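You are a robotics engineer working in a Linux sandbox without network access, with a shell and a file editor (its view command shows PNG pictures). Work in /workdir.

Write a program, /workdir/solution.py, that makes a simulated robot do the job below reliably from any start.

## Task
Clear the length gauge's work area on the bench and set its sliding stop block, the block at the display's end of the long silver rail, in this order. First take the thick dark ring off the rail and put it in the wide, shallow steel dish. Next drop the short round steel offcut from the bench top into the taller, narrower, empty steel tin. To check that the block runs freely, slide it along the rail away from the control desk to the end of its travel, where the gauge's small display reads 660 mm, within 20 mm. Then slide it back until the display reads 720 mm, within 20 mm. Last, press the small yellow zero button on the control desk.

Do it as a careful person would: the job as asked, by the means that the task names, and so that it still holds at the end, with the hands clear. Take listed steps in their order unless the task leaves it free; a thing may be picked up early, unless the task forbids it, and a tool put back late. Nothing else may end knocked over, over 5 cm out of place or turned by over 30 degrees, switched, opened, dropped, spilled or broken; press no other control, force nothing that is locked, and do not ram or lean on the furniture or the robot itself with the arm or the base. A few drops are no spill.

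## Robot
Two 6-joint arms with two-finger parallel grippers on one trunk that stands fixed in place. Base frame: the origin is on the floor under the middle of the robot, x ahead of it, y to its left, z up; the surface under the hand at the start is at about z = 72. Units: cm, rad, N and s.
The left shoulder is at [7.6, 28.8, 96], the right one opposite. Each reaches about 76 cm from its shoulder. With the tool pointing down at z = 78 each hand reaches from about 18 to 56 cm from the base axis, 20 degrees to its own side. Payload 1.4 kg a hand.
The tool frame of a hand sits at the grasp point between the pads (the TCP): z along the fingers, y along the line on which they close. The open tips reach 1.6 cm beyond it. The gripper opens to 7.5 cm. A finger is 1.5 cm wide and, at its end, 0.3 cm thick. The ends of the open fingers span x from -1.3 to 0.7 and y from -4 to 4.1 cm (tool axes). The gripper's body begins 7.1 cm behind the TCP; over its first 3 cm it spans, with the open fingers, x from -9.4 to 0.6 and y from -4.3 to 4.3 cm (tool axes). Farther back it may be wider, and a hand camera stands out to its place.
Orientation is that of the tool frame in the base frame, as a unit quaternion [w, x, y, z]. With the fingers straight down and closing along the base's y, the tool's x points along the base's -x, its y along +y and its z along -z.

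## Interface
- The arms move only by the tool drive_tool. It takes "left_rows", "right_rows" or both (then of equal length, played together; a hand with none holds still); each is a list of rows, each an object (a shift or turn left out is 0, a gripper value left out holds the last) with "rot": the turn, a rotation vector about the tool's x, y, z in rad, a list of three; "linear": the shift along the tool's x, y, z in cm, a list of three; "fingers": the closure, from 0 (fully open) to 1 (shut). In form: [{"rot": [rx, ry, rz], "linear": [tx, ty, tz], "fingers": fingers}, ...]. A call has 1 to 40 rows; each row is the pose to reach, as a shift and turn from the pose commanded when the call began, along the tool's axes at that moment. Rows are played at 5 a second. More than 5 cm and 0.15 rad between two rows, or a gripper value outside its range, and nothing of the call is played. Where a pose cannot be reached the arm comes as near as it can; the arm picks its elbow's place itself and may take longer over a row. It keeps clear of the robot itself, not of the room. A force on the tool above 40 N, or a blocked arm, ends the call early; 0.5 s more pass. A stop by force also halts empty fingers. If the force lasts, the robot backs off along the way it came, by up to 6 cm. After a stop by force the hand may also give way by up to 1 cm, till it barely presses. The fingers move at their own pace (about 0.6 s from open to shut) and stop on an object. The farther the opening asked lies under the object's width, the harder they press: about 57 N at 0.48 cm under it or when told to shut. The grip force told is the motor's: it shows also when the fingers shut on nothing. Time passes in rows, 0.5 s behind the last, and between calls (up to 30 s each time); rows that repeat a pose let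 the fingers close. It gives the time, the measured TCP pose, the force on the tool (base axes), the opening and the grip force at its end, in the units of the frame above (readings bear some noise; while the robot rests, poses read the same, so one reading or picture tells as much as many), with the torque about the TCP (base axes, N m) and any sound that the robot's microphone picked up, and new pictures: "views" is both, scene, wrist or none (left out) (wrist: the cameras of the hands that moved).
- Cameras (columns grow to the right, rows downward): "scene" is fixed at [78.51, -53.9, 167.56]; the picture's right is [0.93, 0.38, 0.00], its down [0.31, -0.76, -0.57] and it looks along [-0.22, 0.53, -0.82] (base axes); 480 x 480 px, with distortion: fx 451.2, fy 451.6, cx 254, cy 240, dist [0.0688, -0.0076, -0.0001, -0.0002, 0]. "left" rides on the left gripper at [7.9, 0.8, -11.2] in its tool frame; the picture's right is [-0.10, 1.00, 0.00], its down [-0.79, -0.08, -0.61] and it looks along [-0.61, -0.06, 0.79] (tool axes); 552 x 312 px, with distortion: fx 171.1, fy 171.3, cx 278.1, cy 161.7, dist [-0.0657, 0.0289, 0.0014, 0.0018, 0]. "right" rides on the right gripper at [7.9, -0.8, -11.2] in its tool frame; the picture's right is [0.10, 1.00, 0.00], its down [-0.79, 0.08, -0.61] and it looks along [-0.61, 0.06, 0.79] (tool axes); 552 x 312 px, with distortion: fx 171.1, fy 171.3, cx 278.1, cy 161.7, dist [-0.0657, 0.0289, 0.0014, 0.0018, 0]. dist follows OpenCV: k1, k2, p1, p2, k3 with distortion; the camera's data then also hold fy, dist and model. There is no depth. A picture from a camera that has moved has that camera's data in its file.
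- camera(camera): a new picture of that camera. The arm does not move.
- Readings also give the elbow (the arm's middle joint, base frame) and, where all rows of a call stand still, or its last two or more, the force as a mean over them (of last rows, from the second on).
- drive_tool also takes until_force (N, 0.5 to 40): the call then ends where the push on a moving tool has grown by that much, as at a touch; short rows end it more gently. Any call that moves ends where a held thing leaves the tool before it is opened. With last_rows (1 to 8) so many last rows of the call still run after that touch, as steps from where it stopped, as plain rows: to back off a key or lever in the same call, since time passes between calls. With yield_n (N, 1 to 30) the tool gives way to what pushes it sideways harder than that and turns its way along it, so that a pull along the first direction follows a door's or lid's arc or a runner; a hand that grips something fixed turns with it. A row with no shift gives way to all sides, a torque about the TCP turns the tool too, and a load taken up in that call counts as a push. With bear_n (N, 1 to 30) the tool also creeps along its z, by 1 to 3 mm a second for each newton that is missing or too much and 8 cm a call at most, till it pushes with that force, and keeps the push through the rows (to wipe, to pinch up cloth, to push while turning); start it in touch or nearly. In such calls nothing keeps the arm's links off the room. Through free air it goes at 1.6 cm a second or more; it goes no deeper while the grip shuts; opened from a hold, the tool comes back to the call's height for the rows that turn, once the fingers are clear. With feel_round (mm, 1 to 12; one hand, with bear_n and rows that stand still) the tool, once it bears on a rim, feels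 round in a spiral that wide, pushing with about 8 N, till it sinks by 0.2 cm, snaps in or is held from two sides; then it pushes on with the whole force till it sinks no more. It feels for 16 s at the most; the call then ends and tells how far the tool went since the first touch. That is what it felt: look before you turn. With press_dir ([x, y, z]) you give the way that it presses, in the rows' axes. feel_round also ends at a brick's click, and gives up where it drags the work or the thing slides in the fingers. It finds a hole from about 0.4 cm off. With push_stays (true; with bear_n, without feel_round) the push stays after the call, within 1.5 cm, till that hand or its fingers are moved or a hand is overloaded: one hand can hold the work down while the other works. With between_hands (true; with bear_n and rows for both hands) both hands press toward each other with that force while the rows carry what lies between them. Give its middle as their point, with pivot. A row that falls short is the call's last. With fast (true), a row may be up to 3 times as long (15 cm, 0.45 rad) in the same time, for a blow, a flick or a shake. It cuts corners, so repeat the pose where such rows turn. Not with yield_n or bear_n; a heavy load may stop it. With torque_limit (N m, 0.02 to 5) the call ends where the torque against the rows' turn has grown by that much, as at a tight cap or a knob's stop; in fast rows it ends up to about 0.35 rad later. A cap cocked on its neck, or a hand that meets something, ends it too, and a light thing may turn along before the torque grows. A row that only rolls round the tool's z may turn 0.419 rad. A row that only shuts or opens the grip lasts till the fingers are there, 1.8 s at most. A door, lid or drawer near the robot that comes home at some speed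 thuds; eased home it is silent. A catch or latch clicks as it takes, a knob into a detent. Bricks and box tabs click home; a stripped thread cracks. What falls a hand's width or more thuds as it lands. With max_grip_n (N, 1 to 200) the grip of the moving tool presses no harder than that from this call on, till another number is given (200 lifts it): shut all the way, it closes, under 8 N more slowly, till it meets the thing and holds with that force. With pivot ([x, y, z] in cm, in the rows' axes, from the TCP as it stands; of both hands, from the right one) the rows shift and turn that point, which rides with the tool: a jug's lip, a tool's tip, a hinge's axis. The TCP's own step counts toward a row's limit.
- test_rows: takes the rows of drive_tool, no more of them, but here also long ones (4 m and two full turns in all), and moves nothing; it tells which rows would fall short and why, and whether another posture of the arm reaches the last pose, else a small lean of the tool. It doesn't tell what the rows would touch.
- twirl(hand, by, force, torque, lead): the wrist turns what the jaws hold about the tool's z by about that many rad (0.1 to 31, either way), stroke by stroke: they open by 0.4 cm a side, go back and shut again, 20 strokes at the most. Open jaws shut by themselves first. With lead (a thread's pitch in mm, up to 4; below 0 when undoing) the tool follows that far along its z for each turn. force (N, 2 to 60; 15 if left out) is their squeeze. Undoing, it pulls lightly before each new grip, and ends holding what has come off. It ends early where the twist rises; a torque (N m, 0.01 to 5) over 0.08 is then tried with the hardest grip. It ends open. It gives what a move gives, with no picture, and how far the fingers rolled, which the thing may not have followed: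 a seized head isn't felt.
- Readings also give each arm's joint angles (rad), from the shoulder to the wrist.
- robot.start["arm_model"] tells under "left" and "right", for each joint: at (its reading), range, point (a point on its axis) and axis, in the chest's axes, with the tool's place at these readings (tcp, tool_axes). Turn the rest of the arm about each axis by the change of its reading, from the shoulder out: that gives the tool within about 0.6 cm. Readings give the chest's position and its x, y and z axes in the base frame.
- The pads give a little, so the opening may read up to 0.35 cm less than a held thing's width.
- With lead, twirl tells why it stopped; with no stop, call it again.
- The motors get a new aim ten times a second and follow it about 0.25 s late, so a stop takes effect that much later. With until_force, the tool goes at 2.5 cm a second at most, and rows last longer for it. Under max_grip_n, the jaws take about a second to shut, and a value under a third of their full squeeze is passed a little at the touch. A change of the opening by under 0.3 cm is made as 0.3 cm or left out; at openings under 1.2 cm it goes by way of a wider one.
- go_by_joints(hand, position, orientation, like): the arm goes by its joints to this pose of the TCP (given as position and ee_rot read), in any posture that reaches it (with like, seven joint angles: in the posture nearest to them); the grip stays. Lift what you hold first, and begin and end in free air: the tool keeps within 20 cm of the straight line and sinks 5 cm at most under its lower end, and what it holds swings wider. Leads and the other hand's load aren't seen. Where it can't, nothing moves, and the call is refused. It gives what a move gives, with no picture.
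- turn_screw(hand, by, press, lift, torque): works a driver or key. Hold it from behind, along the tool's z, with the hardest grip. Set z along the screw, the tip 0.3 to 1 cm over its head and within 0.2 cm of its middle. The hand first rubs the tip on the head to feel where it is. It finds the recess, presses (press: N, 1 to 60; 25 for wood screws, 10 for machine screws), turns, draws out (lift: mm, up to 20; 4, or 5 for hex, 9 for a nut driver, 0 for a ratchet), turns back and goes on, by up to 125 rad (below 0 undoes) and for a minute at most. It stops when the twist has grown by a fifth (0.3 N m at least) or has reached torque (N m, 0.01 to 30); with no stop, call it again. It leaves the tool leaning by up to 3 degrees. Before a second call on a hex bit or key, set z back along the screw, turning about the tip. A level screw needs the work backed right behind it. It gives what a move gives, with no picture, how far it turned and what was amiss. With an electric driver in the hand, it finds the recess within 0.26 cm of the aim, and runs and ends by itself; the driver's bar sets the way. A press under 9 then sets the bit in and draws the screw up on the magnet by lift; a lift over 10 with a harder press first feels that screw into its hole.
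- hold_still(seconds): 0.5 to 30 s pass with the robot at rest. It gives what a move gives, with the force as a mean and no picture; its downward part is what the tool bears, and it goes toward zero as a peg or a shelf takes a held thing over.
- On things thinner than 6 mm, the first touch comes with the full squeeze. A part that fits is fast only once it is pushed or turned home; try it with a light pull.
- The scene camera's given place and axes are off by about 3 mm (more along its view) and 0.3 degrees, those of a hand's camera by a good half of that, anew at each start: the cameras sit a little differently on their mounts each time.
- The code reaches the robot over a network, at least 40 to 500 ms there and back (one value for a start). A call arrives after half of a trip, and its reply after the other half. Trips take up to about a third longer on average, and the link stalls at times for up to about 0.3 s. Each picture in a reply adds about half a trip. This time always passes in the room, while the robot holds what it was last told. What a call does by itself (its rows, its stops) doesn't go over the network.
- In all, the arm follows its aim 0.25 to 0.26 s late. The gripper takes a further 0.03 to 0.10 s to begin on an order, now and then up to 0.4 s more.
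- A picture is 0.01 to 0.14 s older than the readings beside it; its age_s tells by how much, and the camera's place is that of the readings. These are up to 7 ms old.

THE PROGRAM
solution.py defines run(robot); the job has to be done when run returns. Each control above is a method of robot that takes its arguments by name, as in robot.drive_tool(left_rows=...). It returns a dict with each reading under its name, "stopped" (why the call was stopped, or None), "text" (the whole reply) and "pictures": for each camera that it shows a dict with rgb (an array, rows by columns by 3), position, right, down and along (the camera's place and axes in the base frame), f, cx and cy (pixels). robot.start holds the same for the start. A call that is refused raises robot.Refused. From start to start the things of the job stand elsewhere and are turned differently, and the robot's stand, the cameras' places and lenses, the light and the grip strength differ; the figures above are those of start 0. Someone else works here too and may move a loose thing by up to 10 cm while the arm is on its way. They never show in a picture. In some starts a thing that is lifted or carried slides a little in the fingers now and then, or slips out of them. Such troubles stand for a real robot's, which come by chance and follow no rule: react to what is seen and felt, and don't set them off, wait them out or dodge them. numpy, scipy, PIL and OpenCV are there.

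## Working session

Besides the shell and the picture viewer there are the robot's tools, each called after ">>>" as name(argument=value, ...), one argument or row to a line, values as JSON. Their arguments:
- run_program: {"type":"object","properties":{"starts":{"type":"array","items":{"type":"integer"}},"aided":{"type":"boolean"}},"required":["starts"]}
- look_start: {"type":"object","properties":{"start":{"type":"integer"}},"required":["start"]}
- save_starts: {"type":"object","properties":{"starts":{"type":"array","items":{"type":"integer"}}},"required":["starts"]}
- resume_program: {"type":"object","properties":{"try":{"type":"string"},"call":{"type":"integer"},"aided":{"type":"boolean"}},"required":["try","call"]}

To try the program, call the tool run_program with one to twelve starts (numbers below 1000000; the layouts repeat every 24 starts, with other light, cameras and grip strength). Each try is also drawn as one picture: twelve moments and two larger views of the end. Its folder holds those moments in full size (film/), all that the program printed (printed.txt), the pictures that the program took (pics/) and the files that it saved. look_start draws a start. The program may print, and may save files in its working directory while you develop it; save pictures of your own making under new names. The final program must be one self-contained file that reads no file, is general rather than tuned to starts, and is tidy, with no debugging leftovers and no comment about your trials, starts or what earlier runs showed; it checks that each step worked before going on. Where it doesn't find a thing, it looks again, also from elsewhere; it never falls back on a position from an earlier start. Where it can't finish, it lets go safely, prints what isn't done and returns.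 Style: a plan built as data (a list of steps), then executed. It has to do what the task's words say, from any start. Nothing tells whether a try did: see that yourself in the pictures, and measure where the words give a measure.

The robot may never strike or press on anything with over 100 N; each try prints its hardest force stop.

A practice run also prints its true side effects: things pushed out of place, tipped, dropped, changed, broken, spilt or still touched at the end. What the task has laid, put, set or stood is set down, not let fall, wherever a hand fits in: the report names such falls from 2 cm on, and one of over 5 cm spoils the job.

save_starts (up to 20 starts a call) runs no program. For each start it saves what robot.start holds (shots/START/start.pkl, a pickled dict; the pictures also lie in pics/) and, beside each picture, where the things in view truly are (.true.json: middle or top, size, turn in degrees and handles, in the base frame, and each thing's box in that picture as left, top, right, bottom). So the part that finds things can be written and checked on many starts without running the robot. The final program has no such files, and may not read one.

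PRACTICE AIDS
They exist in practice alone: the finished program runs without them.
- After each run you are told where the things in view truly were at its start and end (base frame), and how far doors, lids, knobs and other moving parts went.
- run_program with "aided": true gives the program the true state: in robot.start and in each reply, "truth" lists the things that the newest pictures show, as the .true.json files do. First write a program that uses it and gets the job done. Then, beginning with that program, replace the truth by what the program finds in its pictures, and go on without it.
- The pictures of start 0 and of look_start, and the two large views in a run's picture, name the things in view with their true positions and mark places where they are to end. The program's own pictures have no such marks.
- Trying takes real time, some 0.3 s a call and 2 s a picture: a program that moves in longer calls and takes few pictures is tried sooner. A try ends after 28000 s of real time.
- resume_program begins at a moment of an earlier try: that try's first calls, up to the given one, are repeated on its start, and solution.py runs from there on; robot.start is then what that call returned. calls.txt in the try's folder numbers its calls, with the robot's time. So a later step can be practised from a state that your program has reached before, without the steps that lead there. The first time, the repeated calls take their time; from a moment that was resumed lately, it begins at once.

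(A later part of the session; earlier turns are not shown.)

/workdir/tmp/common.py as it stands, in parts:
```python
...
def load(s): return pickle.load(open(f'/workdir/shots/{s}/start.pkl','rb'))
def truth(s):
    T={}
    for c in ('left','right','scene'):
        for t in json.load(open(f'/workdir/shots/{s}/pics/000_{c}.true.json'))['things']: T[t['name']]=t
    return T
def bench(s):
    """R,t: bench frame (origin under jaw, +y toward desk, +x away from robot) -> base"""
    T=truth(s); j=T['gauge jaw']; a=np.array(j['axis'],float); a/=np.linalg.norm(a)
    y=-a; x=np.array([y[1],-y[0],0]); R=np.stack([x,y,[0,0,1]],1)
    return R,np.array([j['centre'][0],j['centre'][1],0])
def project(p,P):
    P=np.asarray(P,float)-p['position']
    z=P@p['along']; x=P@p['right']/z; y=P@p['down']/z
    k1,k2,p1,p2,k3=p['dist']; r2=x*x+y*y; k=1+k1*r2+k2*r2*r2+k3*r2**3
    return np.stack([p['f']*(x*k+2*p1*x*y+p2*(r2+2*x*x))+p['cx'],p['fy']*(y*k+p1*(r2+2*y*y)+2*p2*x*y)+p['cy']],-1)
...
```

View /workdir/tmp/a.png

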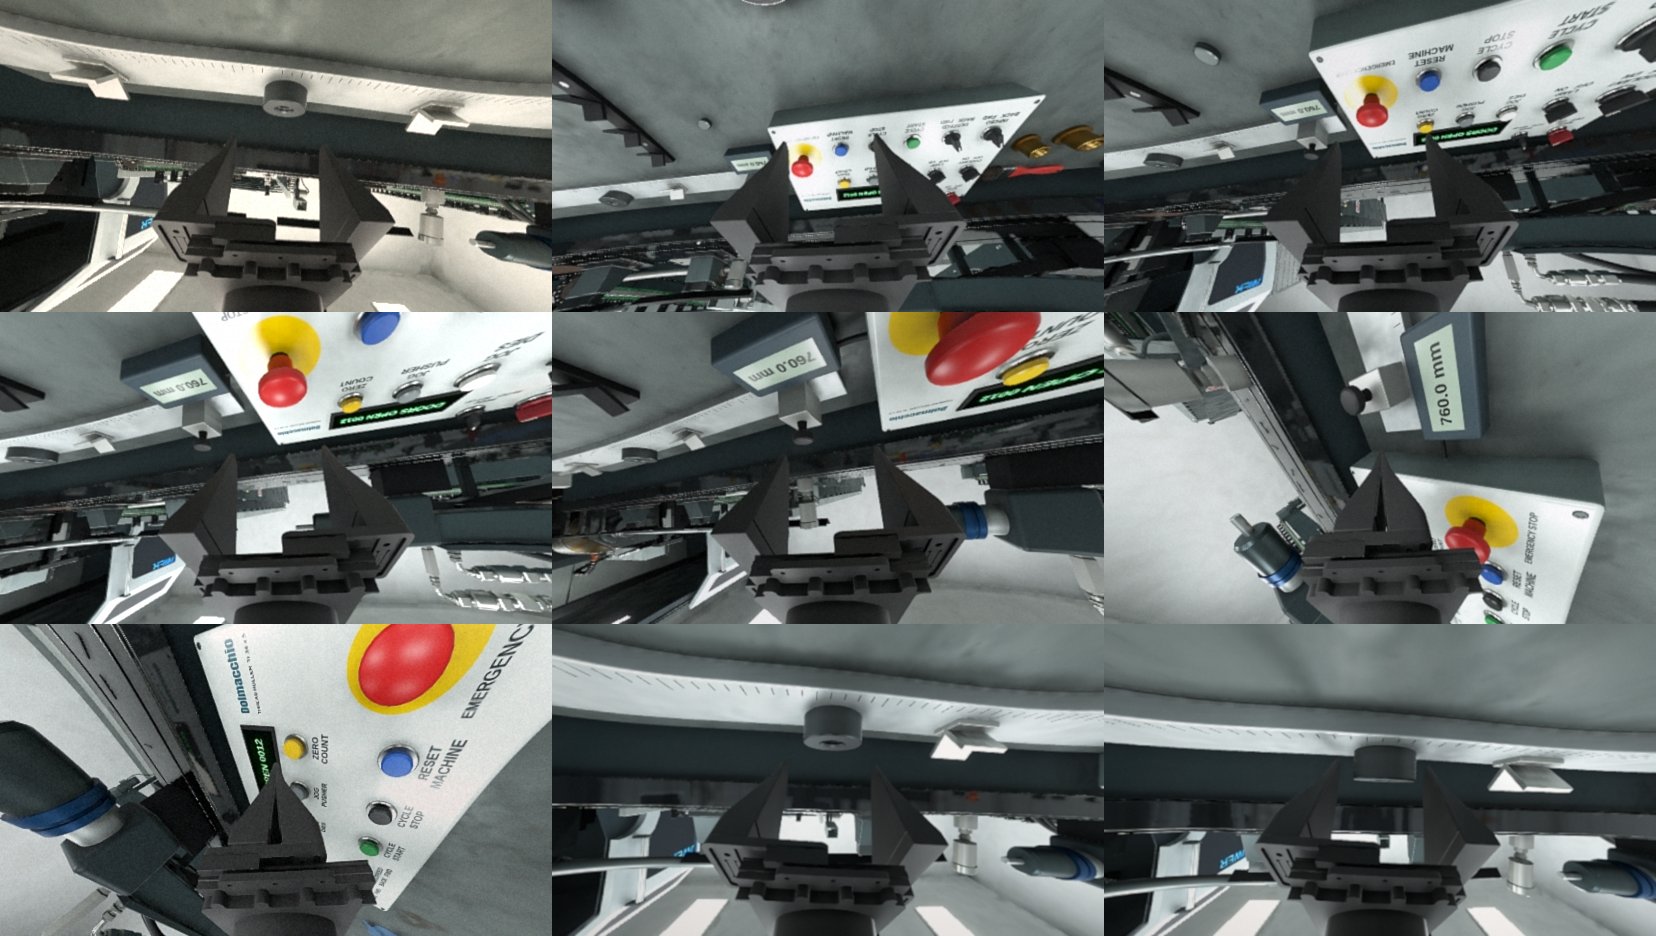

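```bash
mkdir -p /workdir/src; cd /workdir/src; cat > p1_model.py <<'EOF'
"""Clear the length gauge's work area, set its stop block and press the zero button.

The gauge (rail, display, control desk, racks) is one rigid fixture. Its outline is fitted to
each picture, which tells both where it stands and where a hand truly is. Loose things are
found by their outlines just before they are used. Lengths are in cm, and places are in the
gauge's frame: origin under the block's home, y toward the desk, x away from the robot's side.
"""
import itertools
from collections import namedtuple

import cv2
import numpy as np
from scipy.spatial.transform import Rotation

UP = np.array([0.0, 0.0, 1.0])


class Failed(Exception):
    """A step cannot be finished."""


# ---------------------------------------------------------------- shapes

BENCH, RAIL, DESK = 72.0, 73.6, 77.95
BENCH_AREA = (-56.0, 10.5, -80.0, 54.0)
RAIL_BOX = (-3.5, 3.5, -81.0, 5.9, RAIL)
DESK_BOX = (-17.4, 10.5, 10.0, 54.2, DESK)
DISPLAY_BOX = (-9.9, -3.55, -4.05, 6.8, 74.85)
REST_BOXES = [(-2.3, 2.3, y - 1.6, y + 1.6, 76.4) for y in (-24.0, -64.0)]
RACK_BOXES = [(-32.5, -8.45, y - 1.75, y + 1.75, 75.5) for y in (-20.05, -63.8)]
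WALL_BOXES = [(11.0, 60.0, -200.0, 200.0, 110.0), (-200.0, 200.0, -200.0, -82.0, 100.0)]
BOXES = [RAIL_BOX, DESK_BOX, DISPLAY_BOX, (-2.6, 2.6, -81.0, -76.0, 78.0)] + REST_BOXES + RACK_BOXES
EMERGENCY_STOP = (-10.0, 14.7, 2.0, 82.0)
ZERO_BUTTON = (-1.5, 22.0, 1.1, 79.5)
OTHER_BUTTONS = [(-11.4, y, 1.3, 79.5) for y in (22.0, 28.5, 35.0)] + [(-1.5, y, 1.1, 79.5) for y in (28.5, 35.0)]
SWITCHES = [(x, y, 2.2, 81.5) for x in (-11.4, -1.5, 8.0) for y in (42.5, 49.5)]
POSTS = [EMERGENCY_STOP] + OTHER_BUTTONS + SWITCHES
BLOCK_TOP, KNOB_RADIUS, KNOB_TOP = 77.7, 1.5, 80.6
TRAVEL_END, END_READING = -10.0, 660.0

Kind = namedtuple("Kind", "radius foot height weight")
KINDS = {
    "ring": Kind(2.58, 2.58, 2.4, 3.1),
    "offcut": Kind(1.05, 1.05, 1.4, 0.4),
    "tin": Kind(4.45, 4.0, 7.0, 0.0),
    "dish": Kind(7.45, 6.5, 4.2, 0.0),
}
RING_HOLE, VESSEL_FLOOR = 1.14, 72.3


def frame(axes=np.eye(3), origin=(0.0, 0.0, 0.0)):
    """Homogeneous transforms from (stacks of) axes and origins."""
    axes, origin = np.asarray(axes), np.asarray(origin)
    out = np.zeros(np.broadcast_shapes(axes.shape[:-2], origin.shape[:-1]) + (4, 4))
    out[..., :3, :3], out[..., :3, 3], out[..., 3, 3] = axes, origin, 1.0
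    return out


def turn(vector):
    return Rotation.from_rotvec(vector).as_matrix()


def apply(pose, points):
    """Points (n, 3) carried by one pose or by a stack of poses."""
    return np.asarray(points) @ np.swapaxes(pose[..., :3, :3], -1, -2) + pose[..., None, :3, 3]


def shifted(pose, by):
    return frame(origin=by) @ pose


def vectors(*parts):
    return np.stack(np.broadcast_arrays(*parts), -1)


def length(v):
    return np.linalg.norm(v, axis=-1)


def dot(a, b):
    return (a * b).sum(-1)


def inside(points, box, margin=0.0):
    x, y = points[..., 0], points[..., 1]
    return (x > box[0] - margin) & (x < box[1] + margin) & (y > box[2] - margin) & (y < box[3] + margin)


def distance(points, boxes, posts):
    """Signed distance to boxes (x0, x1, y0, y1, top) and posts (x, y, radius, top)."""
    x, y, z = np.moveaxis(points, -1, 0)
    nearest = np.full(z.shape, np.inf)
    for solid in list(boxes) + list(posts):
        if len(solid) == 5:
            a, b = np.maximum(solid[0] - x, x - solid[1]), np.maximum(solid[2] - y, y - solid[3])
            side = np.hypot(np.maximum(a, 0), np.maximum(b, 0)) + np.minimum(np.maximum(a, b), 0)
        else:
            side = np.hypot(x - solid[0], y - solid[1]) - solid[2]
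        over = z - solid[-1]
        gap = np.hypot(np.maximum(side, 0), np.maximum(over, 0)) + np.minimum(np.maximum(side, over), 0)
        nearest = np.minimum(nearest, gap)
    return nearest


def blocked(eye, points, boxes, posts, shrink=0.2):
    """Whether the sight line from the eye to each point passes through a solid."""
    ray = points - eye + 1e-6
    hit = np.zeros(ray.shape[:-1], bool)
    for solid in list(boxes) + list(posts):
        spans = [((0.0 - eye[2]) / ray[..., 2], (solid[-1] - shrink - eye[2]) / ray[..., 2])]
        if len(solid) == 5:
            spans += [((solid[2 * i] + shrink - eye[i]) / ray[..., i],
                       (solid[2 * i + 1] - shrink - eye[i]) / ray[..., i]) for i in (0, 1)]
        else:
            flat, to = ray[..., :2], np.array(solid[:2]) - eye[:2]
            middle = flat @ to / dot(flat, flat)
            half = np.sqrt(np.maximum(middle ** 2 - (to @ to - (solid[2] - shrink) ** 2) / dot(flat, flat), 0))
            spans.append((middle - half, middle + half))
        enter = np.max([np.minimum(*span) for span in spans], 0)
        leave = np.min([np.maximum(*span) for span in spans], 0)
        hit |= np.maximum(enter, 0) < np.minimum(leave, 1)
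    return hit


EOF
cat > p2_kin.py <<'EOF'
# ---------------------------------------------------------------- the arm's geometry

SIDES = {"left": 1, "right": -1}
SHOULDER_OUT, UPPER_ARM, FOREARM, ELBOW_BEND, WRIST = 2.0, 26.4, 25.224, 0.2402, 7.4
TOOL_ALONG, TOOL_ACROSS = 16.63, 4.4
FULL_OPENING, TIP = 7.5, 1.6
# A finger's sections: z, lowest x and thickness, in tool axes. Its straight edge lies at x = 0.6.
FINGER = [(1.6, -0.6, 0.2), (0.8, -1.4, 0.35), (0.0, -2.2, 0.5), (-1.0, -3.3, 0.7), (-2.0, -4.6, 0.9),
          (-3.0, -6.2, 1.5), (-4.0, -9.4, 2.0), (-5.2, -9.4, 2.4), (-6.5, -9.4, 2.4)]
FINGER_EDGE = 0.6


def arm_base(side):
    return np.array([6.0, 30.0 * side, 96.0])


def tool_axes(azimuth, pitch, roll):
    """Tool axes for fingers that point along the azimuth and pitch down; at roll 0 the camera is below."""
    out = vectors(np.cos(azimuth), np.sin(azimuth), 0.0)
    pitch, roll = np.asarray(pitch)[..., None], np.asarray(roll)[..., None]
    z, below = np.cos(pitch) * out - np.sin(pitch) * UP, -np.sin(pitch) * out - np.cos(pitch) * UP
    x = np.cos(roll) * below + np.sin(roll) * np.cross(z, below)
    return np.stack(np.broadcast_arrays(x, np.cross(z, x), z), -1)


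def joints_for(side, pose):
    """The six joint angles for tool poses, and how far the wrist then is from the shoulder."""
    x, z = pose[..., :3, 0], pose[..., :3, 2]
    to = pose[..., :3, 3] - TOOL_ALONG * z - TOOL_ACROSS * x - arm_base(side)
    azimuth = np.arctan2(to[..., 1], to[..., 0])
    out = vectors(np.cos(azimuth), np.sin(azimuth), 0.0)
    yaw, pitch = np.arcsin(dot(z, np.cross(UP, out))), np.arctan2(-z[..., 2], dot(z, out))
    ahead, above = dot(to, out) - SHOULDER_OUT - WRIST * np.cos(pitch), to[..., 2] + WRIST * np.sin(pitch)
    span = np.hypot(ahead, above)
    bend = np.arccos(np.clip((span ** 2 - UPPER_ARM ** 2 - FOREARM ** 2) / (2 * UPPER_ARM * FOREARM), -1, 1))
    rise = np.arctan2(above, ahead) + np.arctan2(FOREARM * np.sin(bend), UPPER_ARM + FOREARM * np.cos(bend))
    below = tool_axes(azimuth, pitch, 0.0)[..., 0]
    roll = np.arctan2(dot(x, np.cross(z, below)), dot(x, below))
    elbow = bend + ELBOW_BEND
    return vectors(-side * azimuth, np.pi / 2 - rise, elbow, pitch + rise - elbow,
                   np.pi / 2 + side * yaw, -side * roll), span


def chain(side, q):
    """The tool pose at these joint angles, and the places of the shoulder, elbow and wrist joints."""
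    def along(pitch):
        return tool_axes(-side * q[0], pitch, 0.0)[:, 2]

    lean = q[1] + q[2] - np.pi / 2
    shoulder = arm_base(side) + SHOULDER_OUT * along(0.0)
    elbow = shoulder + UPPER_ARM * along(q[1] - np.pi / 2)
    wrist = elbow + FOREARM * along(lean - ELBOW_BEND)
    axes = tool_axes(-side * q[0], lean + q[3], 0.0)
    axes = axes @ turn([-side * (q[4] - np.pi / 2), 0, 0]) @ turn([0, 0, -side * q[5]])
    tcp = wrist + WRIST * along(lean + q[3]) + axes @ [TOOL_ACROSS, 0.0, TOOL_ALONG]
    return frame(axes, tcp), np.array([shoulder, elbow, wrist])


def ball(centre, radius):
    """Points on a sphere."""
    corners = np.array([c for c in itertools.product((-1, 0, 1), repeat=3) if 0 < np.abs(c).sum() < 3])
    return centre + radius * corners / length(corners)[:, None]


def hand_parts(side, opening):
    """Point clouds of the two fingers, the gripper's body, its motor and the camera, in tool axes."""
    fingers = [np.array([(x, sign * (opening / 2 + y), z) for z, low, thickness in FINGER for y in (0, thickness)
                         for x in np.linspace(FINGER_EDGE, low, 2 + int((FINGER_EDGE - low) / 2.5))])
               for sign in (-1, 1)]
    body = np.array(list(itertools.product(np.linspace(-9.4, 0.6, 5), np.linspace(-4.3, 4.3, 5), (-6.8, -10.5))))
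    motor = np.vstack([ball(np.array([-TOOL_ACROSS, 0.0, z]), 3.1) for z in (-14.0, -21.0)])
    mount = np.array([(x, y, -12.4) for x in np.arange(0.0, 7.5, 1.5) for y in (-0.8, 0.8)])
    return fingers + [body, motor, np.vstack([mount, ball(np.array([8.6, 0.9 * side, -12.2]), 1.7)])]


EOF
cat > p3_vision.py <<'EOF'
# ---------------------------------------------------------------- outlines

# An edge point is a row (x, y, z, tangent x, y, z, polarity). Polarity is +1 where the inside of
# the outline is the brighter side, -1 where it is the darker one and 0 where it may be either.
EDGE_STEP = 0.2


def segment(a, b, polarity=0):
    a, b = np.array(a, float), np.array(b, float)
    n = max(2, int(length(b - a) / EDGE_STEP))
    share = (np.arange(n)[:, None] + 0.5) / n
    return np.c_[a + share * (b - a), np.tile((b - a) / length(b - a), (n, 1)), np.full(n, polarity)]


def rectangle(x0, x1, y0, y1, z, polarity=0):
    corners = [(x0, y0, z), (x1, y0, z), (x1, y1, z), (x0, y1, z)]
    return np.vstack([segment(corners[i - 1], corners[i], polarity) for i in range(4)])


def uprights(x0, x1, y0, y1, top, bottom):
    return np.vstack([segment((x, y, bottom), (x, y, top)) for x in (x0, x1) for y in (y0, y1)])


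def rim(places, radius, height, angles, polarity=0):
    """Edge points on level circles round each of the places."""
    cos, sin = np.cos(angles), np.sin(angles)
    x, y, z = np.moveaxis(np.asarray(places, float)[..., None, :], -1, 0)
    return vectors(x + radius * cos, y + radius * sin, z + height, -sin, cos, 0.0, polarity)


def circle(x, y, radius, z, polarity=0):
    return rim((x, y, z), radius, 0.0, np.arange(0, 2 * np.pi, EDGE_STEP / radius), polarity)


GAUGE_EDGES = np.vstack(
    [rectangle(*RAIL_BOX, 1), rectangle(*RAIL_BOX[:4], BENCH), rectangle(*DESK_BOX, 1),
     rectangle(*DESK_BOX[:4], BENCH), rectangle(*DISPLAY_BOX), rectangle(-8.49, -5.07, -2.84, 5.73, 75.04, 1),
     rectangle(1.28, 6.5, 19.8, 37.16, 78.33, -1), circle(*EMERGENCY_STOP[:2], 3.43, 78.24),
     circle(*EMERGENCY_STOP[:3], 81.5), circle(*ZERO_BUTTON)]
    + [circle(*button) for button in OTHER_BUTTONS]
    + [rectangle(*box[:4], 72.4, -1) for box in RACK_BOXES] + [rectangle(*box) for box in REST_BOXES])
BLOCK_BOX = (-2.5, 2.5, -2.0, 2.0, BLOCK_TOP)
BLOCK_EDGES = np.vstack([rectangle(*BLOCK_BOX), rectangle(*BLOCK_BOX[:4], RAIL), uprights(*BLOCK_BOX, RAIL)])


def cylinder(places, eye, radius, foot, height, n, top=0, side=0):
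    """The outline of upright cylinders standing at the places, as seen from the eye."""
    to = eye[:2] - places[..., None, :2]
    bearing = np.arctan2(to[..., 1], to[..., 0])
    half = np.arccos(np.minimum(radius / length(to), 1.0))
    parts = [rim(places, radius, height, bearing + np.linspace(0, 2 * np.pi, n, endpoint=False), top),
             rim(places, foot, 0.0, bearing + half * np.linspace(-0.8, 0.8, n // 3), side)]
    rows = max(1, round(n * height / radius / 10))
    share = (np.arange(rows) + 0.5) / rows
    for sign in (-1, 1):
        wall = rim(places, foot + share * (radius - foot), share * height, bearing + sign * half, side)
        wall[..., 3:6] = sign * UP
        parts.append(wall)
    return np.concatenate(parts, -2)


def outline(name, places, eye, n=18):
    """The edge points (..., m, 7) of a thing standing at each of the places."""
    places = np.asarray(places, float)
    if name == "block":
        edges = BLOCK_EDGES[::max(1, 100 // n)] + np.pad(places * [1, 1, 0], [(0, 0)] * (places.ndim - 1) + [(0, 4)])[..., None, :]
        knob = cylinder(places + (79.4 - RAIL) * UP, eye, KNOB_RADIUS, KNOB_RADIUS, KNOB_TOP - 79.4, n)
        return np.concatenate([edges, knob], -2)
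    kind = KINDS[name]
    top, side = {"ring": (0, -1), "offcut": (1, -1)}.get(name, (0, 0))
    edges = cylinder(places, eye, kind.radius, kind.foot, kind.height, n, top, side)
    if name == "ring":
        hole = rim(places, RING_HOLE, kind.height, np.linspace(0, 2 * np.pi, n // 2, endpoint=False))
        edges = np.concatenate([edges, hole], -2)
    return edges


# ---------------------------------------------------------------- pictures


class View:
    """A picture with its camera's pose, and a measure of how well edges fit it."""

    def __init__(self, picture, from_base, robot_parts):
        self.rgb = picture["rgb"]
        self.focal = np.array([picture["f"], picture.get("fy", picture["f"])])
        self.centre = np.array([picture["cx"], picture["cy"]])
        self.dist = np.array(picture.get("dist", np.zeros(5)), float)
        axes = np.stack([picture["right"], picture["down"], picture["along"]], 1)
        self.pose = frame(axes, picture["position"])
        self.free = np.ones(self.rgb.shape[:2], np.uint8)
        for part in robot_parts:
            part = part[(part - self.eye) @ axes[:, 2] > 1.0]
            if len(part) > 2:
                cv2.fillConvexPoly(self.free, cv2.convexHull(self.pixels(part).astype(np.int32)), 0)
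        self.free = cv2.erode(self.free, np.ones((7, 7), np.uint8))
        self.pose = from_base @ self.pose

        image = cv2.GaussianBlur(np.log(self.rgb.astype(np.float32) / 255 + 0.25), (0, 0), 0.6)
        slope = cv2.Sobel(image, -1, 1, 0, scale=1 / 8) + 1j * cv2.Sobel(image, -1, 0, 1, scale=1 / 8)
        energy = (np.abs(slope) ** 2).mean(2)
        scale = self.free / (cv2.dilate(energy, np.ones((5, 5))) + 0.012 ** 2 + 4 * np.quantile(energy, 0.25))
        either, brighter = (slope ** 2).mean(2) * scale, slope.mean(2) * np.abs(slope.mean(2)) * scale
        self.fields = {0: np.dstack([either.real, either.imag, brighter.real, brighter.imag]).astype(np.float32)}

    @property
    def eye(self):
        return self.pose[:3, 3]

    def project(self, local):
        flat = local[..., :2] / np.maximum(local[..., 2:], 1e-2)
        x, y = flat[..., 0], flat[..., 1]
        r2 = np.minimum(x * x + y * y, 5.0)
        k1, k2, p1, p2, k3 = self.dist
        radial = 1 + r2 * (k1 + r2 * (k2 + r2 * k3)) + np.clip(2 * (p1 * y + p2 * x), -0.1, 0.1)
        return vectors(x * radial + p2 * r2, y * radial + p1 * r2) * self.focal + self.centre

    def pixels(self, points):
        return self.project((points - self.eye) @ self.pose[:3, :3])

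    def on_level(self, pixels, z):
        """Where the pixels' rays meet the level z; rays that miss it are left out."""
        flat = cv2.undistortPoints(((pixels - self.centre) / self.focal)[:, None], np.eye(3), self.dist)[:, 0]
        rays = np.c_[flat, np.ones(len(flat))] @ self.pose[:3, :3].T
        rays = rays[rays[:, 2] * (z - self.eye[2]) > 1e-3]
        return self.eye + rays * (z - self.eye[2]) / rays[:, 2:]

    def shows(self, points, solids):
        """Whether each point is in the picture, and hidden by neither the robot nor a solid."""
        u, v = np.moveaxis(self.pixels(points), -1, 0)
        rows, columns = self.free.shape
        within = (u > 1) & (u < columns - 2) & (v > 1) & (v < rows - 2)
        free = self.free[np.where(within, v, 0).astype(int), np.where(within, u, 0).astype(int)] > 0
        return within & free & ~blocked(self.eye, points, *solids)

    def probes(self, edges):
        """The edges' pixels, the field values that they call for, and their pixels per cm."""
        at = self.pixels(edges[..., :3])
        step = (self.pixels(edges[..., :3] + 0.01 * edges[..., 3:6]) - at) * 100
        stretch = length(step) + 1e-9
        normal, polarity = (step[..., 1] - 1j * step[..., 0]) / stretch, edges[..., 6]
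        either = normal ** 2 * (polarity == 0)
        return at, vectors(either.real, either.imag, normal.real * polarity, normal.imag * polarity), stretch

    def match(self, pixels, wanted, blur):
        """About 1 for each of the (n, m) pixels that lies on an edge such as the wanted one, else about 0."""
        if blur not in self.fields:
            self.fields[blur] = cv2.GaussianBlur(self.fields[0], (0, 0), blur) * np.hypot(1, blur / 0.8).item()
        pixels = pixels.astype(np.float32)
        found = [cv2.remap(self.fields[blur], pixels[i:i + 30000], None, cv2.INTER_LINEAR)
                 for i in range(0, len(pixels), 30000)]
        return dot(np.vstack(found), wanted)

    def fit(self, edges, blur, solids=None):
        """How well each of a stack of outlines fits; hidden parts count half against it."""
        at, wanted, _ = self.probes(edges)
        seen = self.shows(edges[..., :3], solids) if solids else np.ones(at.shape[:2])
        return (self.match(at, wanted, blur) * seen).sum(1) / (0.5 + 0.5 * seen).sum(1)

    def align(self, edges, solids, pivot, spread, first_blur):
        """Correct the camera's pose so that the edges fit; gives the correction and the quality of the fit.

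        The correction turns about the pivot; spread is its expected size (three turns, three shifts).
        """
        def corrections(x):
            axes = turn(x[:, :3] * spread[:3])
            return frame(axes, pivot - axes @ pivot + x[:, 3:] * spread[3:])

        def pixels(x):
            return self.project(apply(np.linalg.inv(corrections(x) @ self.pose), edges[:, :3]))

        random = np.random.default_rng(0)
        edges = edges[self.shows(edges[:, :3], solids)]
        if len(edges) < 20:
            return np.eye(4), 0.0
        run = np.cumsum(np.minimum(self.probes(edges)[2] * EDGE_STEP, 4.0))
        edges = edges[np.unique(np.searchsorted(run, np.arange(0, run[-1], max(3.0, run[-1] / 400))))]
        wanted = self.probes(edges)[1]
        slopes = (pixels(0.01 * np.eye(6)) - pixels(np.zeros((1, 6)))).reshape(6, -1) * 100
        stiffness = slopes @ slopes.T / len(edges)
        best = np.zeros((1, 6))
        stages = [(first_blur, 100.0, 2500)] + [(max(0.7, first_blur * 0.68 ** i), first_blur * 0.62 ** (i - 1), 500)
                                                for i in range(1, 9)]
        for blur, scatter, count in stages:
            noise = random.multivariate_normal(np.zeros(6), np.linalg.inv(np.eye(6) + stiffness / scatter ** 2), count)
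            x = np.vstack([best, best[random.integers(len(best), size=count)] + noise])
            quality = self.match(pixels(x), wanted, blur).mean(1)
            order = np.argsort(0.5 * dot(x, x) / len(edges) - quality)
            best = x[order[:count // 30]]
        correction = corrections(best[:8].mean(0, keepdims=True))[0]
        self.pose = correction @ self.pose
        return correction, quality[order[0]]

    def search(self, name, levels, allowed, solids):
        """The best place for a thing standing on one of the levels, and how well it fits there."""
        height = KINDS[name].height
        step = 1.5 if name == "offcut" else 2.5
        grid = vectors(*np.meshgrid(*(np.arange(0, n, step) for n in self.free.shape[::-1]))).reshape(-1, 2)
        places = np.vstack([self.on_level(grid, z + height) - height * UP for z in levels])
        places = places[allowed(places)]
        places = places[self.shows(places + height * UP, solids)] if len(places) else places
        if not len(places):
            return None, 0.0
        rough = self.fit(outline(name, places, self.eye, 12), 0.7 * step)
        peaks = []
        for place in places[np.argsort(-rough)[:600]]:
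            if len(peaks) < 25 and all(length(place - peak) > 1.0 for peak in peaks):
                peaks.append(place)
        peaks = np.array(peaks)
        around = np.array([(x, y, 0.0) for x in (-1, 0, 1) for y in (-1, 0, 1)])
        for reach, blur in ((0.4, 1.5), (0.25, 1.0), (0.15, 1.0), (0.1, 0.7), (0.05, 0.7)):
            trials = peaks[:, None] + reach * around
            fits = self.fit(outline(name, trials.reshape(-1, 3), self.eye, 36), blur, solids).reshape(len(peaks), -1)
            peaks = trials[np.arange(len(peaks)), fits.argmax(1)]
        self.runner_up = np.max([0] + [f for f, p in zip(fits.max(1), peaks) if length(p - peaks[fits.max(1).argmax()]) > 2])
        return peaks[fits.max(1).argmax()], fits.max()


def find_gauge(view):
    """The gauge's pose in the frame that the view is given in, and how well it fits.

    Each red spot is tried as the emergency stop, with the gauge turned all ways round it.
    """
    colour = cv2.GaussianBlur(view.rgb.astype(np.float32), (0, 0), 2.0)
    colour /= np.median(colour, (0, 1))
    red = (colour[..., 0] - colour[..., 1:].max(2)) / (colour.sum(2) + 0.5) * view.free
    rows, columns = np.nonzero((red == cv2.dilate(red, np.ones((15, 15)))) & (red > 0.08))
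    spots = np.c_[columns, rows][np.argsort(-red[rows, columns])[:8]].astype(float)
    if not len(spots):
        return None, 0.0
    best = np.array([(x, y, a) for x, y, _ in view.on_level(spots, 81.5) for a in np.arange(0, 2 * np.pi, 0.015)])
    edges, random = GAUGE_EDGES[::10], np.random.default_rng(0)
    for blur, scatter in ((3.0, 0.0), (2.0, 0.6), (1.5, 0.3), (1.0, 0.15), (0.7, 0.08)):
        x = best if not scatter else np.repeat(best, 20, 0) + random.normal(size=(400, 3)) * scatter * [1, 1, 0.02]
        poses = frame(turn(x[:, 2:] * UP), x * [1, 1, 0]) @ frame(origin=[-EMERGENCY_STOP[0], -EMERGENCY_STOP[1], 0])
        placed = np.concatenate([apply(poses, edges[:, :3]), edges[:, 3:6] @ np.swapaxes(poses[:, :3, :3], 1, 2),
                                 np.broadcast_to(edges[:, 6:], (len(x), len(edges), 1))], -1)
        fits = view.fit(placed, blur)
        best = x[np.argsort(-fits)[:20]]
    return poses[fits.argmax()], fits.max()


EOF
cat > ../tmp/t1.py <<'EOF'
import sys,time
sys.path.insert(0,'/workdir/tmp')
import common
for f in ('p1_model','p2_kin','p3_vision'): exec(open(f'/workdir/src/{f}.py').read())
np.set_printoptions(precision=2,suppress=True,linewidth=190)
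NAMES={'ring':'thread ring gauge','offcut':'steel offcut','tin':'scrap tin','dish':'steel parts dish'}
def parts(o,own=None):
    out=[]
    for h,s in SIDES.items():
        if own and own!=h: continue
        T,J=chain(s,np.delete(o[h+'_joint angles'],2))
        hp=[apply(T,p) for p in hand_parts(s,o[h+'_grip_width'])]
        out+=hp[:4] if own else hp+[np.vstack([ball(a,4.5),ball(b,4.5)]) for a,b in ((J[0],J[1]),(J[1],J[2]),(J[2],hp[3].mean(0)))]
    return out
if __name__=='__main__':
  for s in range(int(sys.argv[1]),int(sys.argv[2])):
    o=common.load(s);T=common.truth(s);R,t=common.bench(s);t0=time.time()
    V=View(o['pictures']['scene'],np.eye(4),parts(o))
    G,q=find_gauge(V);Gi=np.linalg.inv(G);V.pose=Gi@V.pose
    e=np.linalg.inv(frame(R,t))@G
    X,q2=V.align(GAUGE_EDGES,(BOXES,POSTS),V.eye.copy(),np.array([.005]*3+[.35]*3),1.5)
    line=f'{s} G {q:.2f} {q2:.2f} {e[:2,3]} {np.degrees(e[1,0]):.1f}'
    posts=list(POSTS)
    for n in ('dish','tin','ring','offcut'):
        def allowed(P):
            ok=inside(P,BENCH_AREA)
            return ok&np.where(P[:,2]>73,inside(P,RAIL_BOX),distance(P+.2*UP,BOXES,posts)>.8*KINDS[n].foot)
        p,f=V.search(n,[BENCH,RAIL] if n=='ring' else [BENCH],allowed,(BOXES,posts))
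        if n in('dish','tin'): posts.append((p[0],p[1],KINDS[n].radius,BENCH+KINDS[n].height))
        tr=((np.array(T[NAMES[n]]['centre'])-t)@R)[:2] if NAMES[n] in T else np.array([99,99])
        err=length(p[:2]-tr)
        line+=f' | {n} {f:.2f}/{V.runner_up:.2f} e{err:.2f}'+('!!!' if err>.6 else '')
    print(line,'%.1fs'%(time.time()-t0),flush=True)
EOF
cd ../tmp; (python t1.py 0 20 > o_a.txt 2>&1 &) ; python t1.py 20 40 > o_b.txt 2>&1; sleep 5; cat o_a.txt o_b.txt
```

```text
0 G 0.45 0.66 [-0.58  0.91] -0.2 | dish 0.57/0.41 e4.27!!! | tin 0.53/0.37 e0.43 | ring 0.55/0.29 e0.43 | offcut 0.38/0.29 e0.18 1.6s
1 G 0.29 0.59 [-0.03 -0.41] -0.2 | dish 0.45/0.36 e0.24 | tin 0.60/0.27 e0.27 | ring 0.57/0.33 e0.12 | offcut 0.43/0.31 e0.07 1.2s
2 G 0.36 0.58 [-0.33 -0.45] -0.2 | dish 0.48/0.38 e0.07 | tin 0.52/0.29 e0.21 | ring 0.43/0.25 e0.17 | offcut 0.41/0.28 e0.10 1.3s
3 G 0.33 0.54 [0.56 0.42] 0.2 | dish 0.49/0.34 e0.23 | tin 0.55/0.27 e0.19 | ring 0.56/0.29 e0.16 | offcut 0.43/0.28 e0.09 1.1s
4 G 0.41 0.66 [0.18 0.07] 0.0 | dish 0.51/0.42 e4.54!!! | tin 0.45/0.32 e0.42 | ring 0.53/0.23 e0.30 | offcut 0.39/0.31 e0.11 1.6s
5 G 0.37 0.61 [ 0.04 -0.34] 0.2 | dish 0.50/0.41 e0.11 | tin 0.51/0.35 e0.28 | ring 0.50/0.29 e0.06 | offcut 0.41/0.30 e0.11 1.3s
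6 G 0.33 0.53 [-0.28 -0.42] 0.1 | dish 0.43/0.40 e0.13 | tin 0.64/0.28 e0.26 | ring 0.57/0.29 e0.13 | offcut 0.40/0.31 e0.15 1.2s
7 G 0.31 0.59 [ 0.06 -0.61] -0.4 | dish 0.42/0.36 e0.13 | tin 0.50/0.24 e0.46 | ring 0.61/0.23 e0.27 | offcut 0.39/0.26 e0.18 1.6s
8 G 0.43 0.61 [0.54 0.23] 0.1 | dish 0.46/0.45 e3.15!!! | tin 0.45/0.35 e0.15 | ring 0.62/0.27 e0.11 | offcut 0.36/0.32 e0.12 1.4s
9 G 0.18 0.26 [-377.36  275.77] 42.7 | dish 0.45/0.40 e56.43!!! | tin 0.47/0.43 e61.17!!! | ring 0.62/0.34 e31.18!!! | offcut 0.11/0.11 e48.23!!! 1.0s
10 G 0.36 0.65 [-0.31  0.29] 0.0 | dish 0.57/0.44 e4.80!!! | tin 0.51/0.26 e0.59 | ring 0.63/0.30 e0.32 | offcut 0.43/0.30 e0.15 1.5s
11 G 0.35 0.62 [-0.12 -0.54] -0.1 | dish 0.56/0.46 e4.32!!! | tin 0.48/0.18 e0.27 | ring 0.48/0.26 e0.29 | offcut 0.39/0.32 e0.22 1.3s
12 G 0.43 0.66 [-0.09  0.01] 0.2 | dish 0.44/0.43 e2.44!!! | tin 0.43/0.38 e0.11 | ring 0.56/0.37 e0.10 | offcut 0.41/0.29 e0.08 1.3s
13 G 0.37 0.59 [ 0.28 -0.01] 0.2 | dish 0.43/0.35 e0.08 | tin 0.51/0.31 e0.40 | ring 0.64/0.27 e0.02 | offcut 0.42/0.34 e0.02 1.3s
14 G 0.35 0.58 [-0.1 -0.1] 0.2 | dish 0.46/0.40 e0.14 | tin 0.51/0.31 e0.32 | ring 0.62/0.35 e0.05 | offcut 0.43/0.36 e0.08 1.2s
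15 G 0.37 0.64 [0.25 0.02] 0.4 | dish 0.43/0.41 e6.09!!! | tin 0.48/0.22 e0.33 | ring 0.59/0.25 e0.15 | offcut 0.47/0.31 e0.15 1.5s
16 G 0.32 0.52 [-0.55  0.41] -0.0 | dish 0.41/0.31 e0.09 | tin 0.52/0.23 e0.55 | ring 0.52/0.24 e0.06 | offcut 0.41/0.30 e0.03 1.2s
17 G 0.27 0.47 [-0.19  0.13] -0.0 | dish 0.36/0.31 e0.23 | tin 0.56/0.19 e0.30 | ring 0.51/0.30 e0.09 | offcut 0.38/0.36 e0.05 1.1s
18 G 0.41 0.59 [ 0.85 -0.53] -0.2 | dish 0.45/0.43 e0.22 | tin 0.53/0.32 e0.29 | ring 0.55/0.27 e0.43 | offcut 0.35/0.27 e0.27 1.6s
19 G 0.37 0.62 [0.61 0.19] -0.1 | dish 0.40/0.39 e3.86!!! | tin 0.47/0.33 e0.29 | ring 0.55/0.29 e0.39 | offcut 0.38/0.31 e0.27 1.4s
20 G 0.33 0.54 [-0.08 -0.33] 0.2 | dish 0.43/0.25 e0.24 | tin 0.52/0.28 e0.16 | ring 0.56/0.32 e0.08 | offcut 0.35/0.27 e0.20 1.2s
21 G 0.41 0.66 [ 0.01 -0.34] -0.1 | dish 0.57/0.43 e3.98!!! | tin 0.51/0.33 e0.46 | ring 0.52/0.26 e0.40 | offcut 0.38/0.29 e0.23 1.4s
22 G 0.36 0.58 [-0.32 -0.32] -0.1 | dish 0.45/0.37 e0.35 | tin 0.55/0.27 e0.27 | ring 0.57/0.31 e0.13 | offcut 0.36/0.30 e0.18 1.5s
23 G 0.42 0.67 [0.45 0.33] -0.1 | dish 0.45/0.43 e3.67!!! | tin 0.52/0.25 e0.30 | ring 0.64/0.35 e0.13 | offcut 0.48/0.28 e0.04 1.4s
24 G 0.49 0.71 [0.41 0.03] 0.1 | dish 0.53/0.50 e3.45!!! | tin 0.48/0.33 e0.30 | ring 0.61/0.33 e0.16 | offcut 0.45/0.25 e0.05 1.3s
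25 G 0.44 0.68 [-0.43 -0.05] -0.0 | dish 0.43/0.43 e2.35!!! | tin 0.53/0.36 e0.18 | ring 0.65/0.31 e0.04 | offcut 0.37/0.27 e0.03 1.3s
26 G 0.35 0.60 [-0.57  0.69] 0.4 | dish 0.55/0.49 e3.63!!! | tin 0.61/0.29 e0.36 | ring 0.59/0.36 e0.12 | offcut 0.43/0.29 e0.13 1.1s
27 G 0.28 0.57 [ 0.13 -1.28] -0.2 | dish 0.44/0.43 e0.31 | tin 0.54/0.28 e0.28 | ring 0.71/0.32 e0.13 | offcut 0.49/0.30 e0.16 1.4s
28 G 0.33 0.66 [ 0.35 -1.57] -0.0 | dish 0.41/0.38 e0.49 | tin 0.49/0.24 e0.16 | ring 0.62/0.28 e0.06 | offcut 0.41/0.32 e0.25 1.5s
29 G 0.33 0.57 [ 0.89 -0.05] 0.0 | dish 0.46/0.42 e0.23 | tin 0.55/0.32 e0.19 | ring 0.56/0.24 e0.30 | offcut 0.33/0.29 e0.21 1.2s
30 G 0.41 0.63 [-0.22  0.04] 0.2 | dish 0.56/0.48 e3.16!!! | tin 0.63/0.36 e0.14 | ring 0.61/0.35 e0.08 | offcut 0.42/0.34 e0.15 1.2s
31 G 0.46 0.67 [-0.26 -0.11] 0.1 | dish 0.41/0.41 e0.30 | tin 0.43/0.23 e0.14 | ring 0.65/0.29 e0.01 | offcut 0.38/0.27 e0.09 1.4s
32 G 0.35 0.59 [-0.75  0.54] 0.1 | dish 0.45/0.43 e3.76!!! | tin 0.51/0.27 e0.41 | ring 0.63/0.30 e0.35 | offcut 0.32/0.24 e0.17 1.2s
33 G 0.35 0.56 [ 0.24 -0.04] 0.0 | dish 0.40/0.38 e4.59!!! | tin 0.56/0.25 e0.19 | ring 0.59/0.34 e0.04 | offcut 0.32/0.28 e0.04 1.4s
34 G 0.45 0.70 [-0.03  0.8 ] -0.0 | dish 0.45/0.43 e0.11 | tin 0.47/0.31 e0.36 | ring 0.64/0.33 e0.17 | offcut 0.40/0.30 e0.03 1.4s
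35 G 0.37 0.66 [-0.1  -0.08] -0.0 | dish 0.46/0.44 e6.25!!! | tin 0.44/0.22 e0.42 | ring 0.59/0.29 e0.16 | offcut 0.41/0.33 e0.10 1.4s
36 G 0.46 0.67 [0.03 0.28] -0.2 | dish 0.44/0.40 e0.27 | tin 0.50/0.33 e0.13 | ring 0.64/0.35 e0.04 | offcut 0.37/0.26 e0.05 1.2s
37 G 0.34 0.58 [-0.46 -0.27] 0.1 | dish 0.50/0.39 e0.14 | tin 0.54/0.27 e0.17 | ring 0.56/0.31 e0.11 | offcut 0.46/0.27 e0.09 1.1s
38 G 0.47 0.68 [0.53 0.02] -0.1 | dish 0.50/0.42 e2.34!!! | tin 0.50/0.38 e0.02 | ring 0.67/0.33 e0.06 | offcut 0.41/0.27 e0.11 1.4s
39 G 0.33 0.56 [-0.36  0.41] -0.1 | dish 0.49/0.40 e4.38!!! | tin 0.53/0.29 e0.18 | ring 0.57/0.26 e0.22 | offcut 0.36/0.26 e45.39!!! 1.3s
```

```bash
cd /workdir/tmp; cat > t2.py <<'EOF'
from t1 import *
import pickle
cams=pickle.load(open('cams.pkl','rb'))
def crop(s,n,half,k,ov=False):
    T=common.truth(s);p=cams[s];c=np.array(T[NAMES[n]]['centre']);V=View(p,np.eye(4),[])
    u,v=V.pixels(c[None])[0];M=np.array([[k,0,k*(half-u)],[0,k,k*(half-v)]])
    im=cv2.warpAffine(p['rgb'][:,:,::-1].copy(),M,(2*half*k,2*half*k),flags=cv2.INTER_CUBIC)
    if ov:
        for a in V.pixels(outline(n,[c[0],c[1],72],V.eye,36)[:,:3]): cv2.circle(im,tuple((M@[*a,1]).round().astype(int)),1,(0,0,255),-1)
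    return im
rows=[np.hstack([crop(s,'offcut',10,7) for s in range(i,i+10)]) for i in (0,10,30)]
rows+=[cv2.resize(np.hstack([crop(s,'dish',40,3,1) for s in ss]),None,fx=1400/1440,fy=1400/1440) for ss in ((0,4,8,12,17,33),)]
rows+=[cv2.resize(np.hstack([crop(s,'tin',30,4,1) for s in ss]),None,fx=1400/1440,fy=1400/1440) for ss in ((0,4,8,12,17,33),)]
cv2.imwrite('a.png',np.vstack(rows))
cv2.imwrite('b.png',np.hstack([common.load(s)['pictures']['scene']['rgb'][:,:,::-1] for s in (9,39)]))
EOF
python t2.py
```

```text
(no output)
```

View /workdir/tmp/a.png

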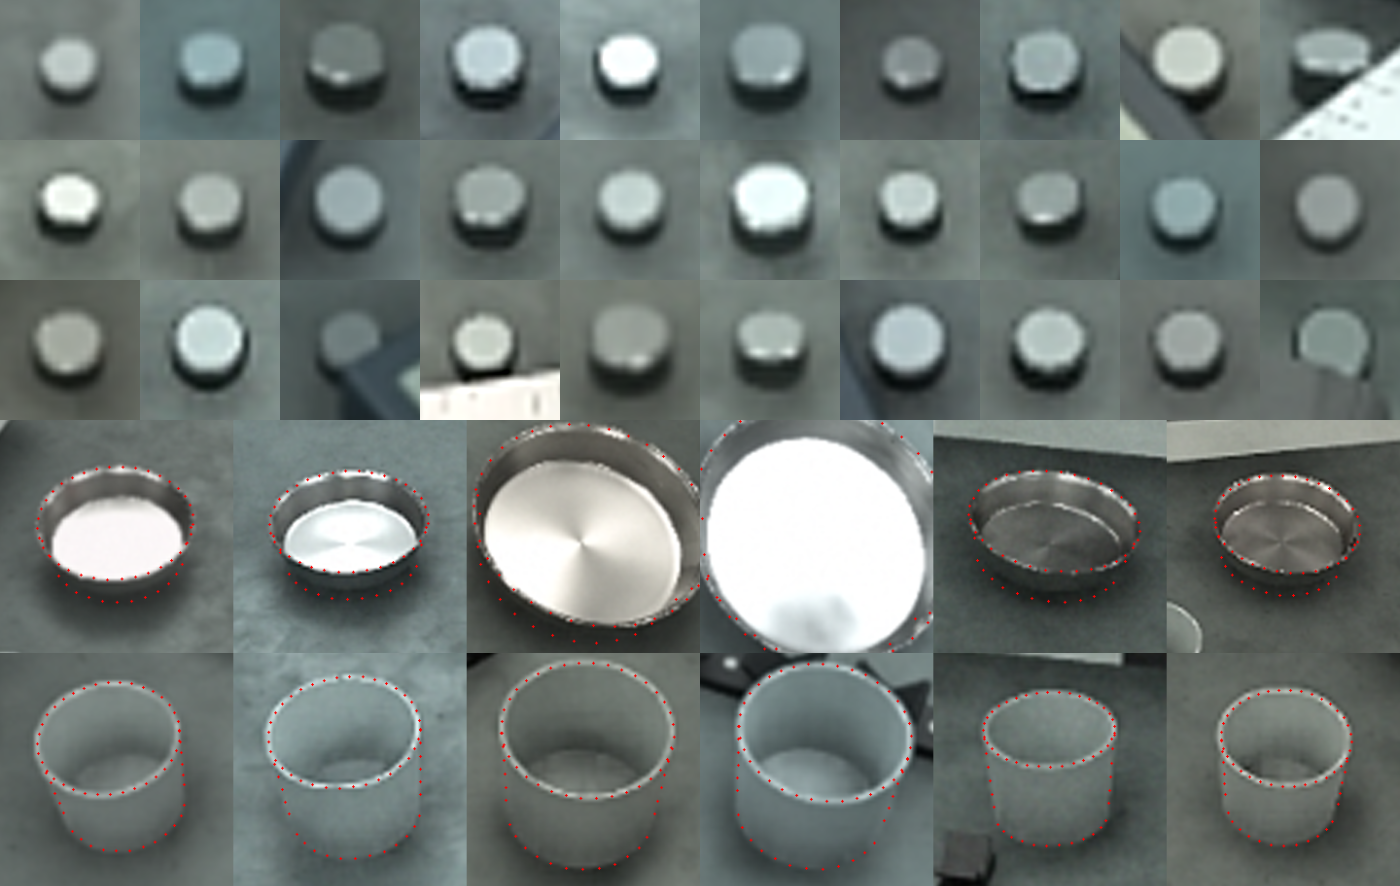

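View /workdir/tmp/b.png

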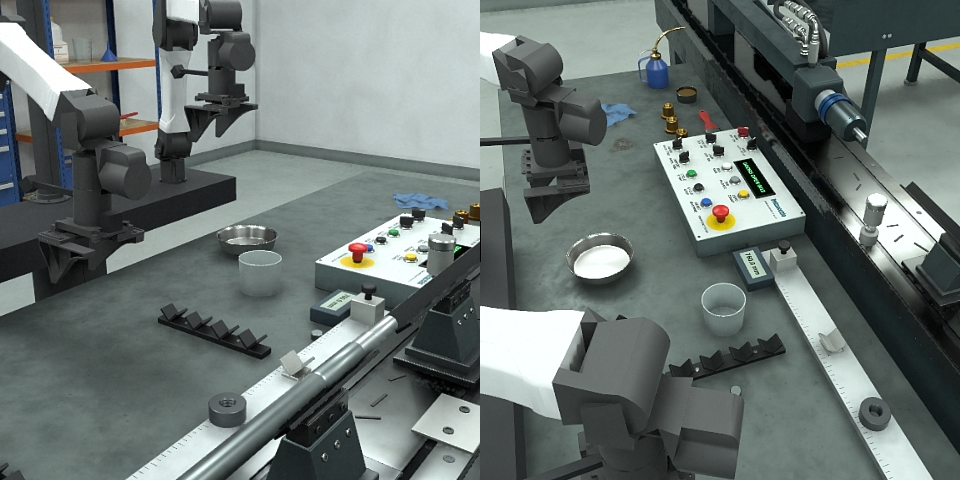

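```bash
cd /workdir/tmp; cat > t3.py <<'EOF'
from t1 import *
import pickle
cams=pickle.load(open('cams.pkl','rb'))
VS={s:View(cams[s],np.eye(4),[]) for s in range(40)}
def scan(n,h,rs,part):
    out={}
    for pol in (0,1):
        row=[]
        for r in rs:
            v=[]
            for s,V in VS.items():
                T=common.truth(s)
                if NAMES[n] not in T: continue
                c=np.array([*T[NAMES[n]]['centre'][:2],72]);b=np.arctan2(*(V.eye-c)[1::-1])
                a={'full':np.linspace(0,6.2,40),'near':np.linspace(-1.2,1.2,16),'far':np.pi+np.linspace(-1.2,1.2,16)}[part]+b
                v.append(V.fit(rim(c,r,h,a,pol)[None],.7)[0])
            row.append(np.mean(v))
        print(n,h,part,pol,np.array(row))
    print('    r',rs)
scan('dish',4.2,np.arange(6.9,8.0,.1),'near');scan('dish',4.2,np.arange(6.9,8.0,.1),'far');scan('dish',0.3,np.arange(5.6,6.9,.1),'far');scan('dish',0,np.arange(5.6,6.9,.1),'near')
scan('tin',7,np.arange(3.9,5,.1),'near');scan('tin',7,np.arange(3.9,5,.1),'far');scan('tin',0,np.arange(3.5,4.6,.1),'near');scan('tin',.3,np.arange(3.3,4.4,.1),'far')
scan('offcut',1.4,np.arange(.8,1.4,.05),'near');scan('offcut',1.4,np.arange(.8,1.4,.05),'far');scan('offcut',0,np.arange(.8,1.5,.05),'near')
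EOF
python t3.py
```

```text
dish 4.2 near 0 [0.13 0.18 0.25 0.33 0.41 0.5  0.57 0.58 0.51 0.39 0.29]
dish 4.2 near 1 [0.14 0.17 0.21 0.27 0.36 0.47 0.56 0.58 0.51 0.4  0.29]
    r [6.9 7.  7.1 7.2 7.3 7.4 7.5 7.6 7.7 7.8 7.9]
dish 4.2 far 0 [0.34 0.32 0.3  0.31 0.35 0.39 0.42 0.42 0.38 0.31 0.24]
dish 4.2 far 1 [-0.29 -0.2  -0.08  0.05  0.18  0.29  0.37  0.4   0.37  0.31  0.24]
    r [6.9 7.  7.1 7.2 7.3 7.4 7.5 7.6 7.7 7.8 7.9]
dish 0.3 far 0 [0.11 0.12 0.12 0.11 0.11 0.1  0.1  0.12 0.15 0.2  0.26 0.31 0.33 0.35]
dish 0.3 far 1 [0.19 0.19 0.17 0.15 0.13 0.1  0.09 0.09 0.12 0.16 0.21 0.25 0.28 0.31]
    r [5.6 5.7 5.8 5.9 6.  6.1 6.2 6.3 6.4 6.5 6.6 6.7 6.8 6.9]
dish 0 near 0 [0.24 0.23 0.22 0.21 0.22 0.23 0.25 0.28 0.31 0.35 0.38 0.41 0.44 0.47]
dish 0 near 1 [ 0.24  0.2   0.16  0.1   0.04 -0.03 -0.1  -0.18 -0.25 -0.32 -0.38 -0.43 -0.47 -0.5 ]
    r [5.6 5.7 5.8 5.9 6.  6.1 6.2 6.3 6.4 6.5 6.6 6.7 6.8 6.9]
tin 7 near 0 [0.29 0.38 0.44 0.47 0.46 0.45 0.46 0.47 0.45 0.38 0.3 ]
tin 7 near 1 [-0.32 -0.39 -0.41 -0.35 -0.2  -0.    0.2   0.34  0.4   0.37  0.3 ]
    r [3.9 4.  4.1 4.2 4.3 4.4 4.5 4.6 4.7 4.8 4.9]
tin 7 far 0 [0.17 0.22 0.27 0.33 0.4  0.49 0.56 0.6  0.58 0.5  0.39]
tin 7 far 1 [-0.11 -0.1  -0.06  0.04  0.18  0.34  0.48  0.57  0.57  0.51  0.4 ]
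    r [3.9 4.  4.1 4.2 4.3 4.4 4.5 4.6 4.7 4.8 4.9]
tin 0 near 0 [0.25 0.3  0.38 0.47 0.52 0.53 0.47 0.38 0.28 0.21 0.18]
tin 0 near 1 [ 0.3   0.36  0.44  0.52  0.57  0.57  0.5   0.37  0.23  0.09 -0.04]
    r [3.5 3.6 3.7 3.8 3.9 4.  4.1 4.2 4.3 4.4 4.5]
tin 0.3 far 0 [0.07 0.11 0.14 0.16 0.16 0.14 0.11 0.08 0.06 0.06 0.07 0.09]
tin 0.3 far 1 [ 0.13  0.16  0.2   0.21  0.21  0.18  0.14  0.09  0.04 -0.01 -0.04 -0.08]
    r [3.3 3.4 3.5 3.6 3.7 3.8 3.9 4.  4.1 4.2 4.3 4.4]
offcut 1.4 near 0 [0.27 0.32 0.36 0.4  0.42 0.44 0.45 0.44 0.42 0.4  0.36 0.32]
offcut 1.4 near 1 [0.31 0.36 0.41 0.45 0.47 0.49 0.49 0.48 0.46 0.42 0.38 0.32]
    r [0.8  0.85 0.9  0.95 1.   1.05 1.1  1.15 1.2  1.25 1.3  1.35]
offcut 1.4 far 0 [0.56 0.58 0.59 0.58 0.54 0.49 0.44 0.37 0.31 0.25 0.19 0.14]
offcut 1.4 far 1 [0.61 0.64 0.65 0.63 0.59 0.54 0.47 0.4  0.33 0.26 0.2  0.15]
    r [0.8  0.85 0.9  0.95 1.   1.05 1.1  1.15 1.2  1.25 1.3  1.35]
offcut 0 near 0 [0.29 0.31 0.33 0.34 0.34 0.34 0.33 0.31 0.28 0.25 0.21 0.18 0.15 0.12]
offcut 0 near 1 [-0.16 -0.23 -0.28 -0.32 -0.34 -0.36 -0.35 -0.34 -0.31 -0.28 -0.24 -0.21 -0.17 -0.15]
    r [0.8  0.85 0.9  0.95 1.   1.05 1.1  1.15 1.2  1.25 1.3  1.35 1.4  1.45]
```

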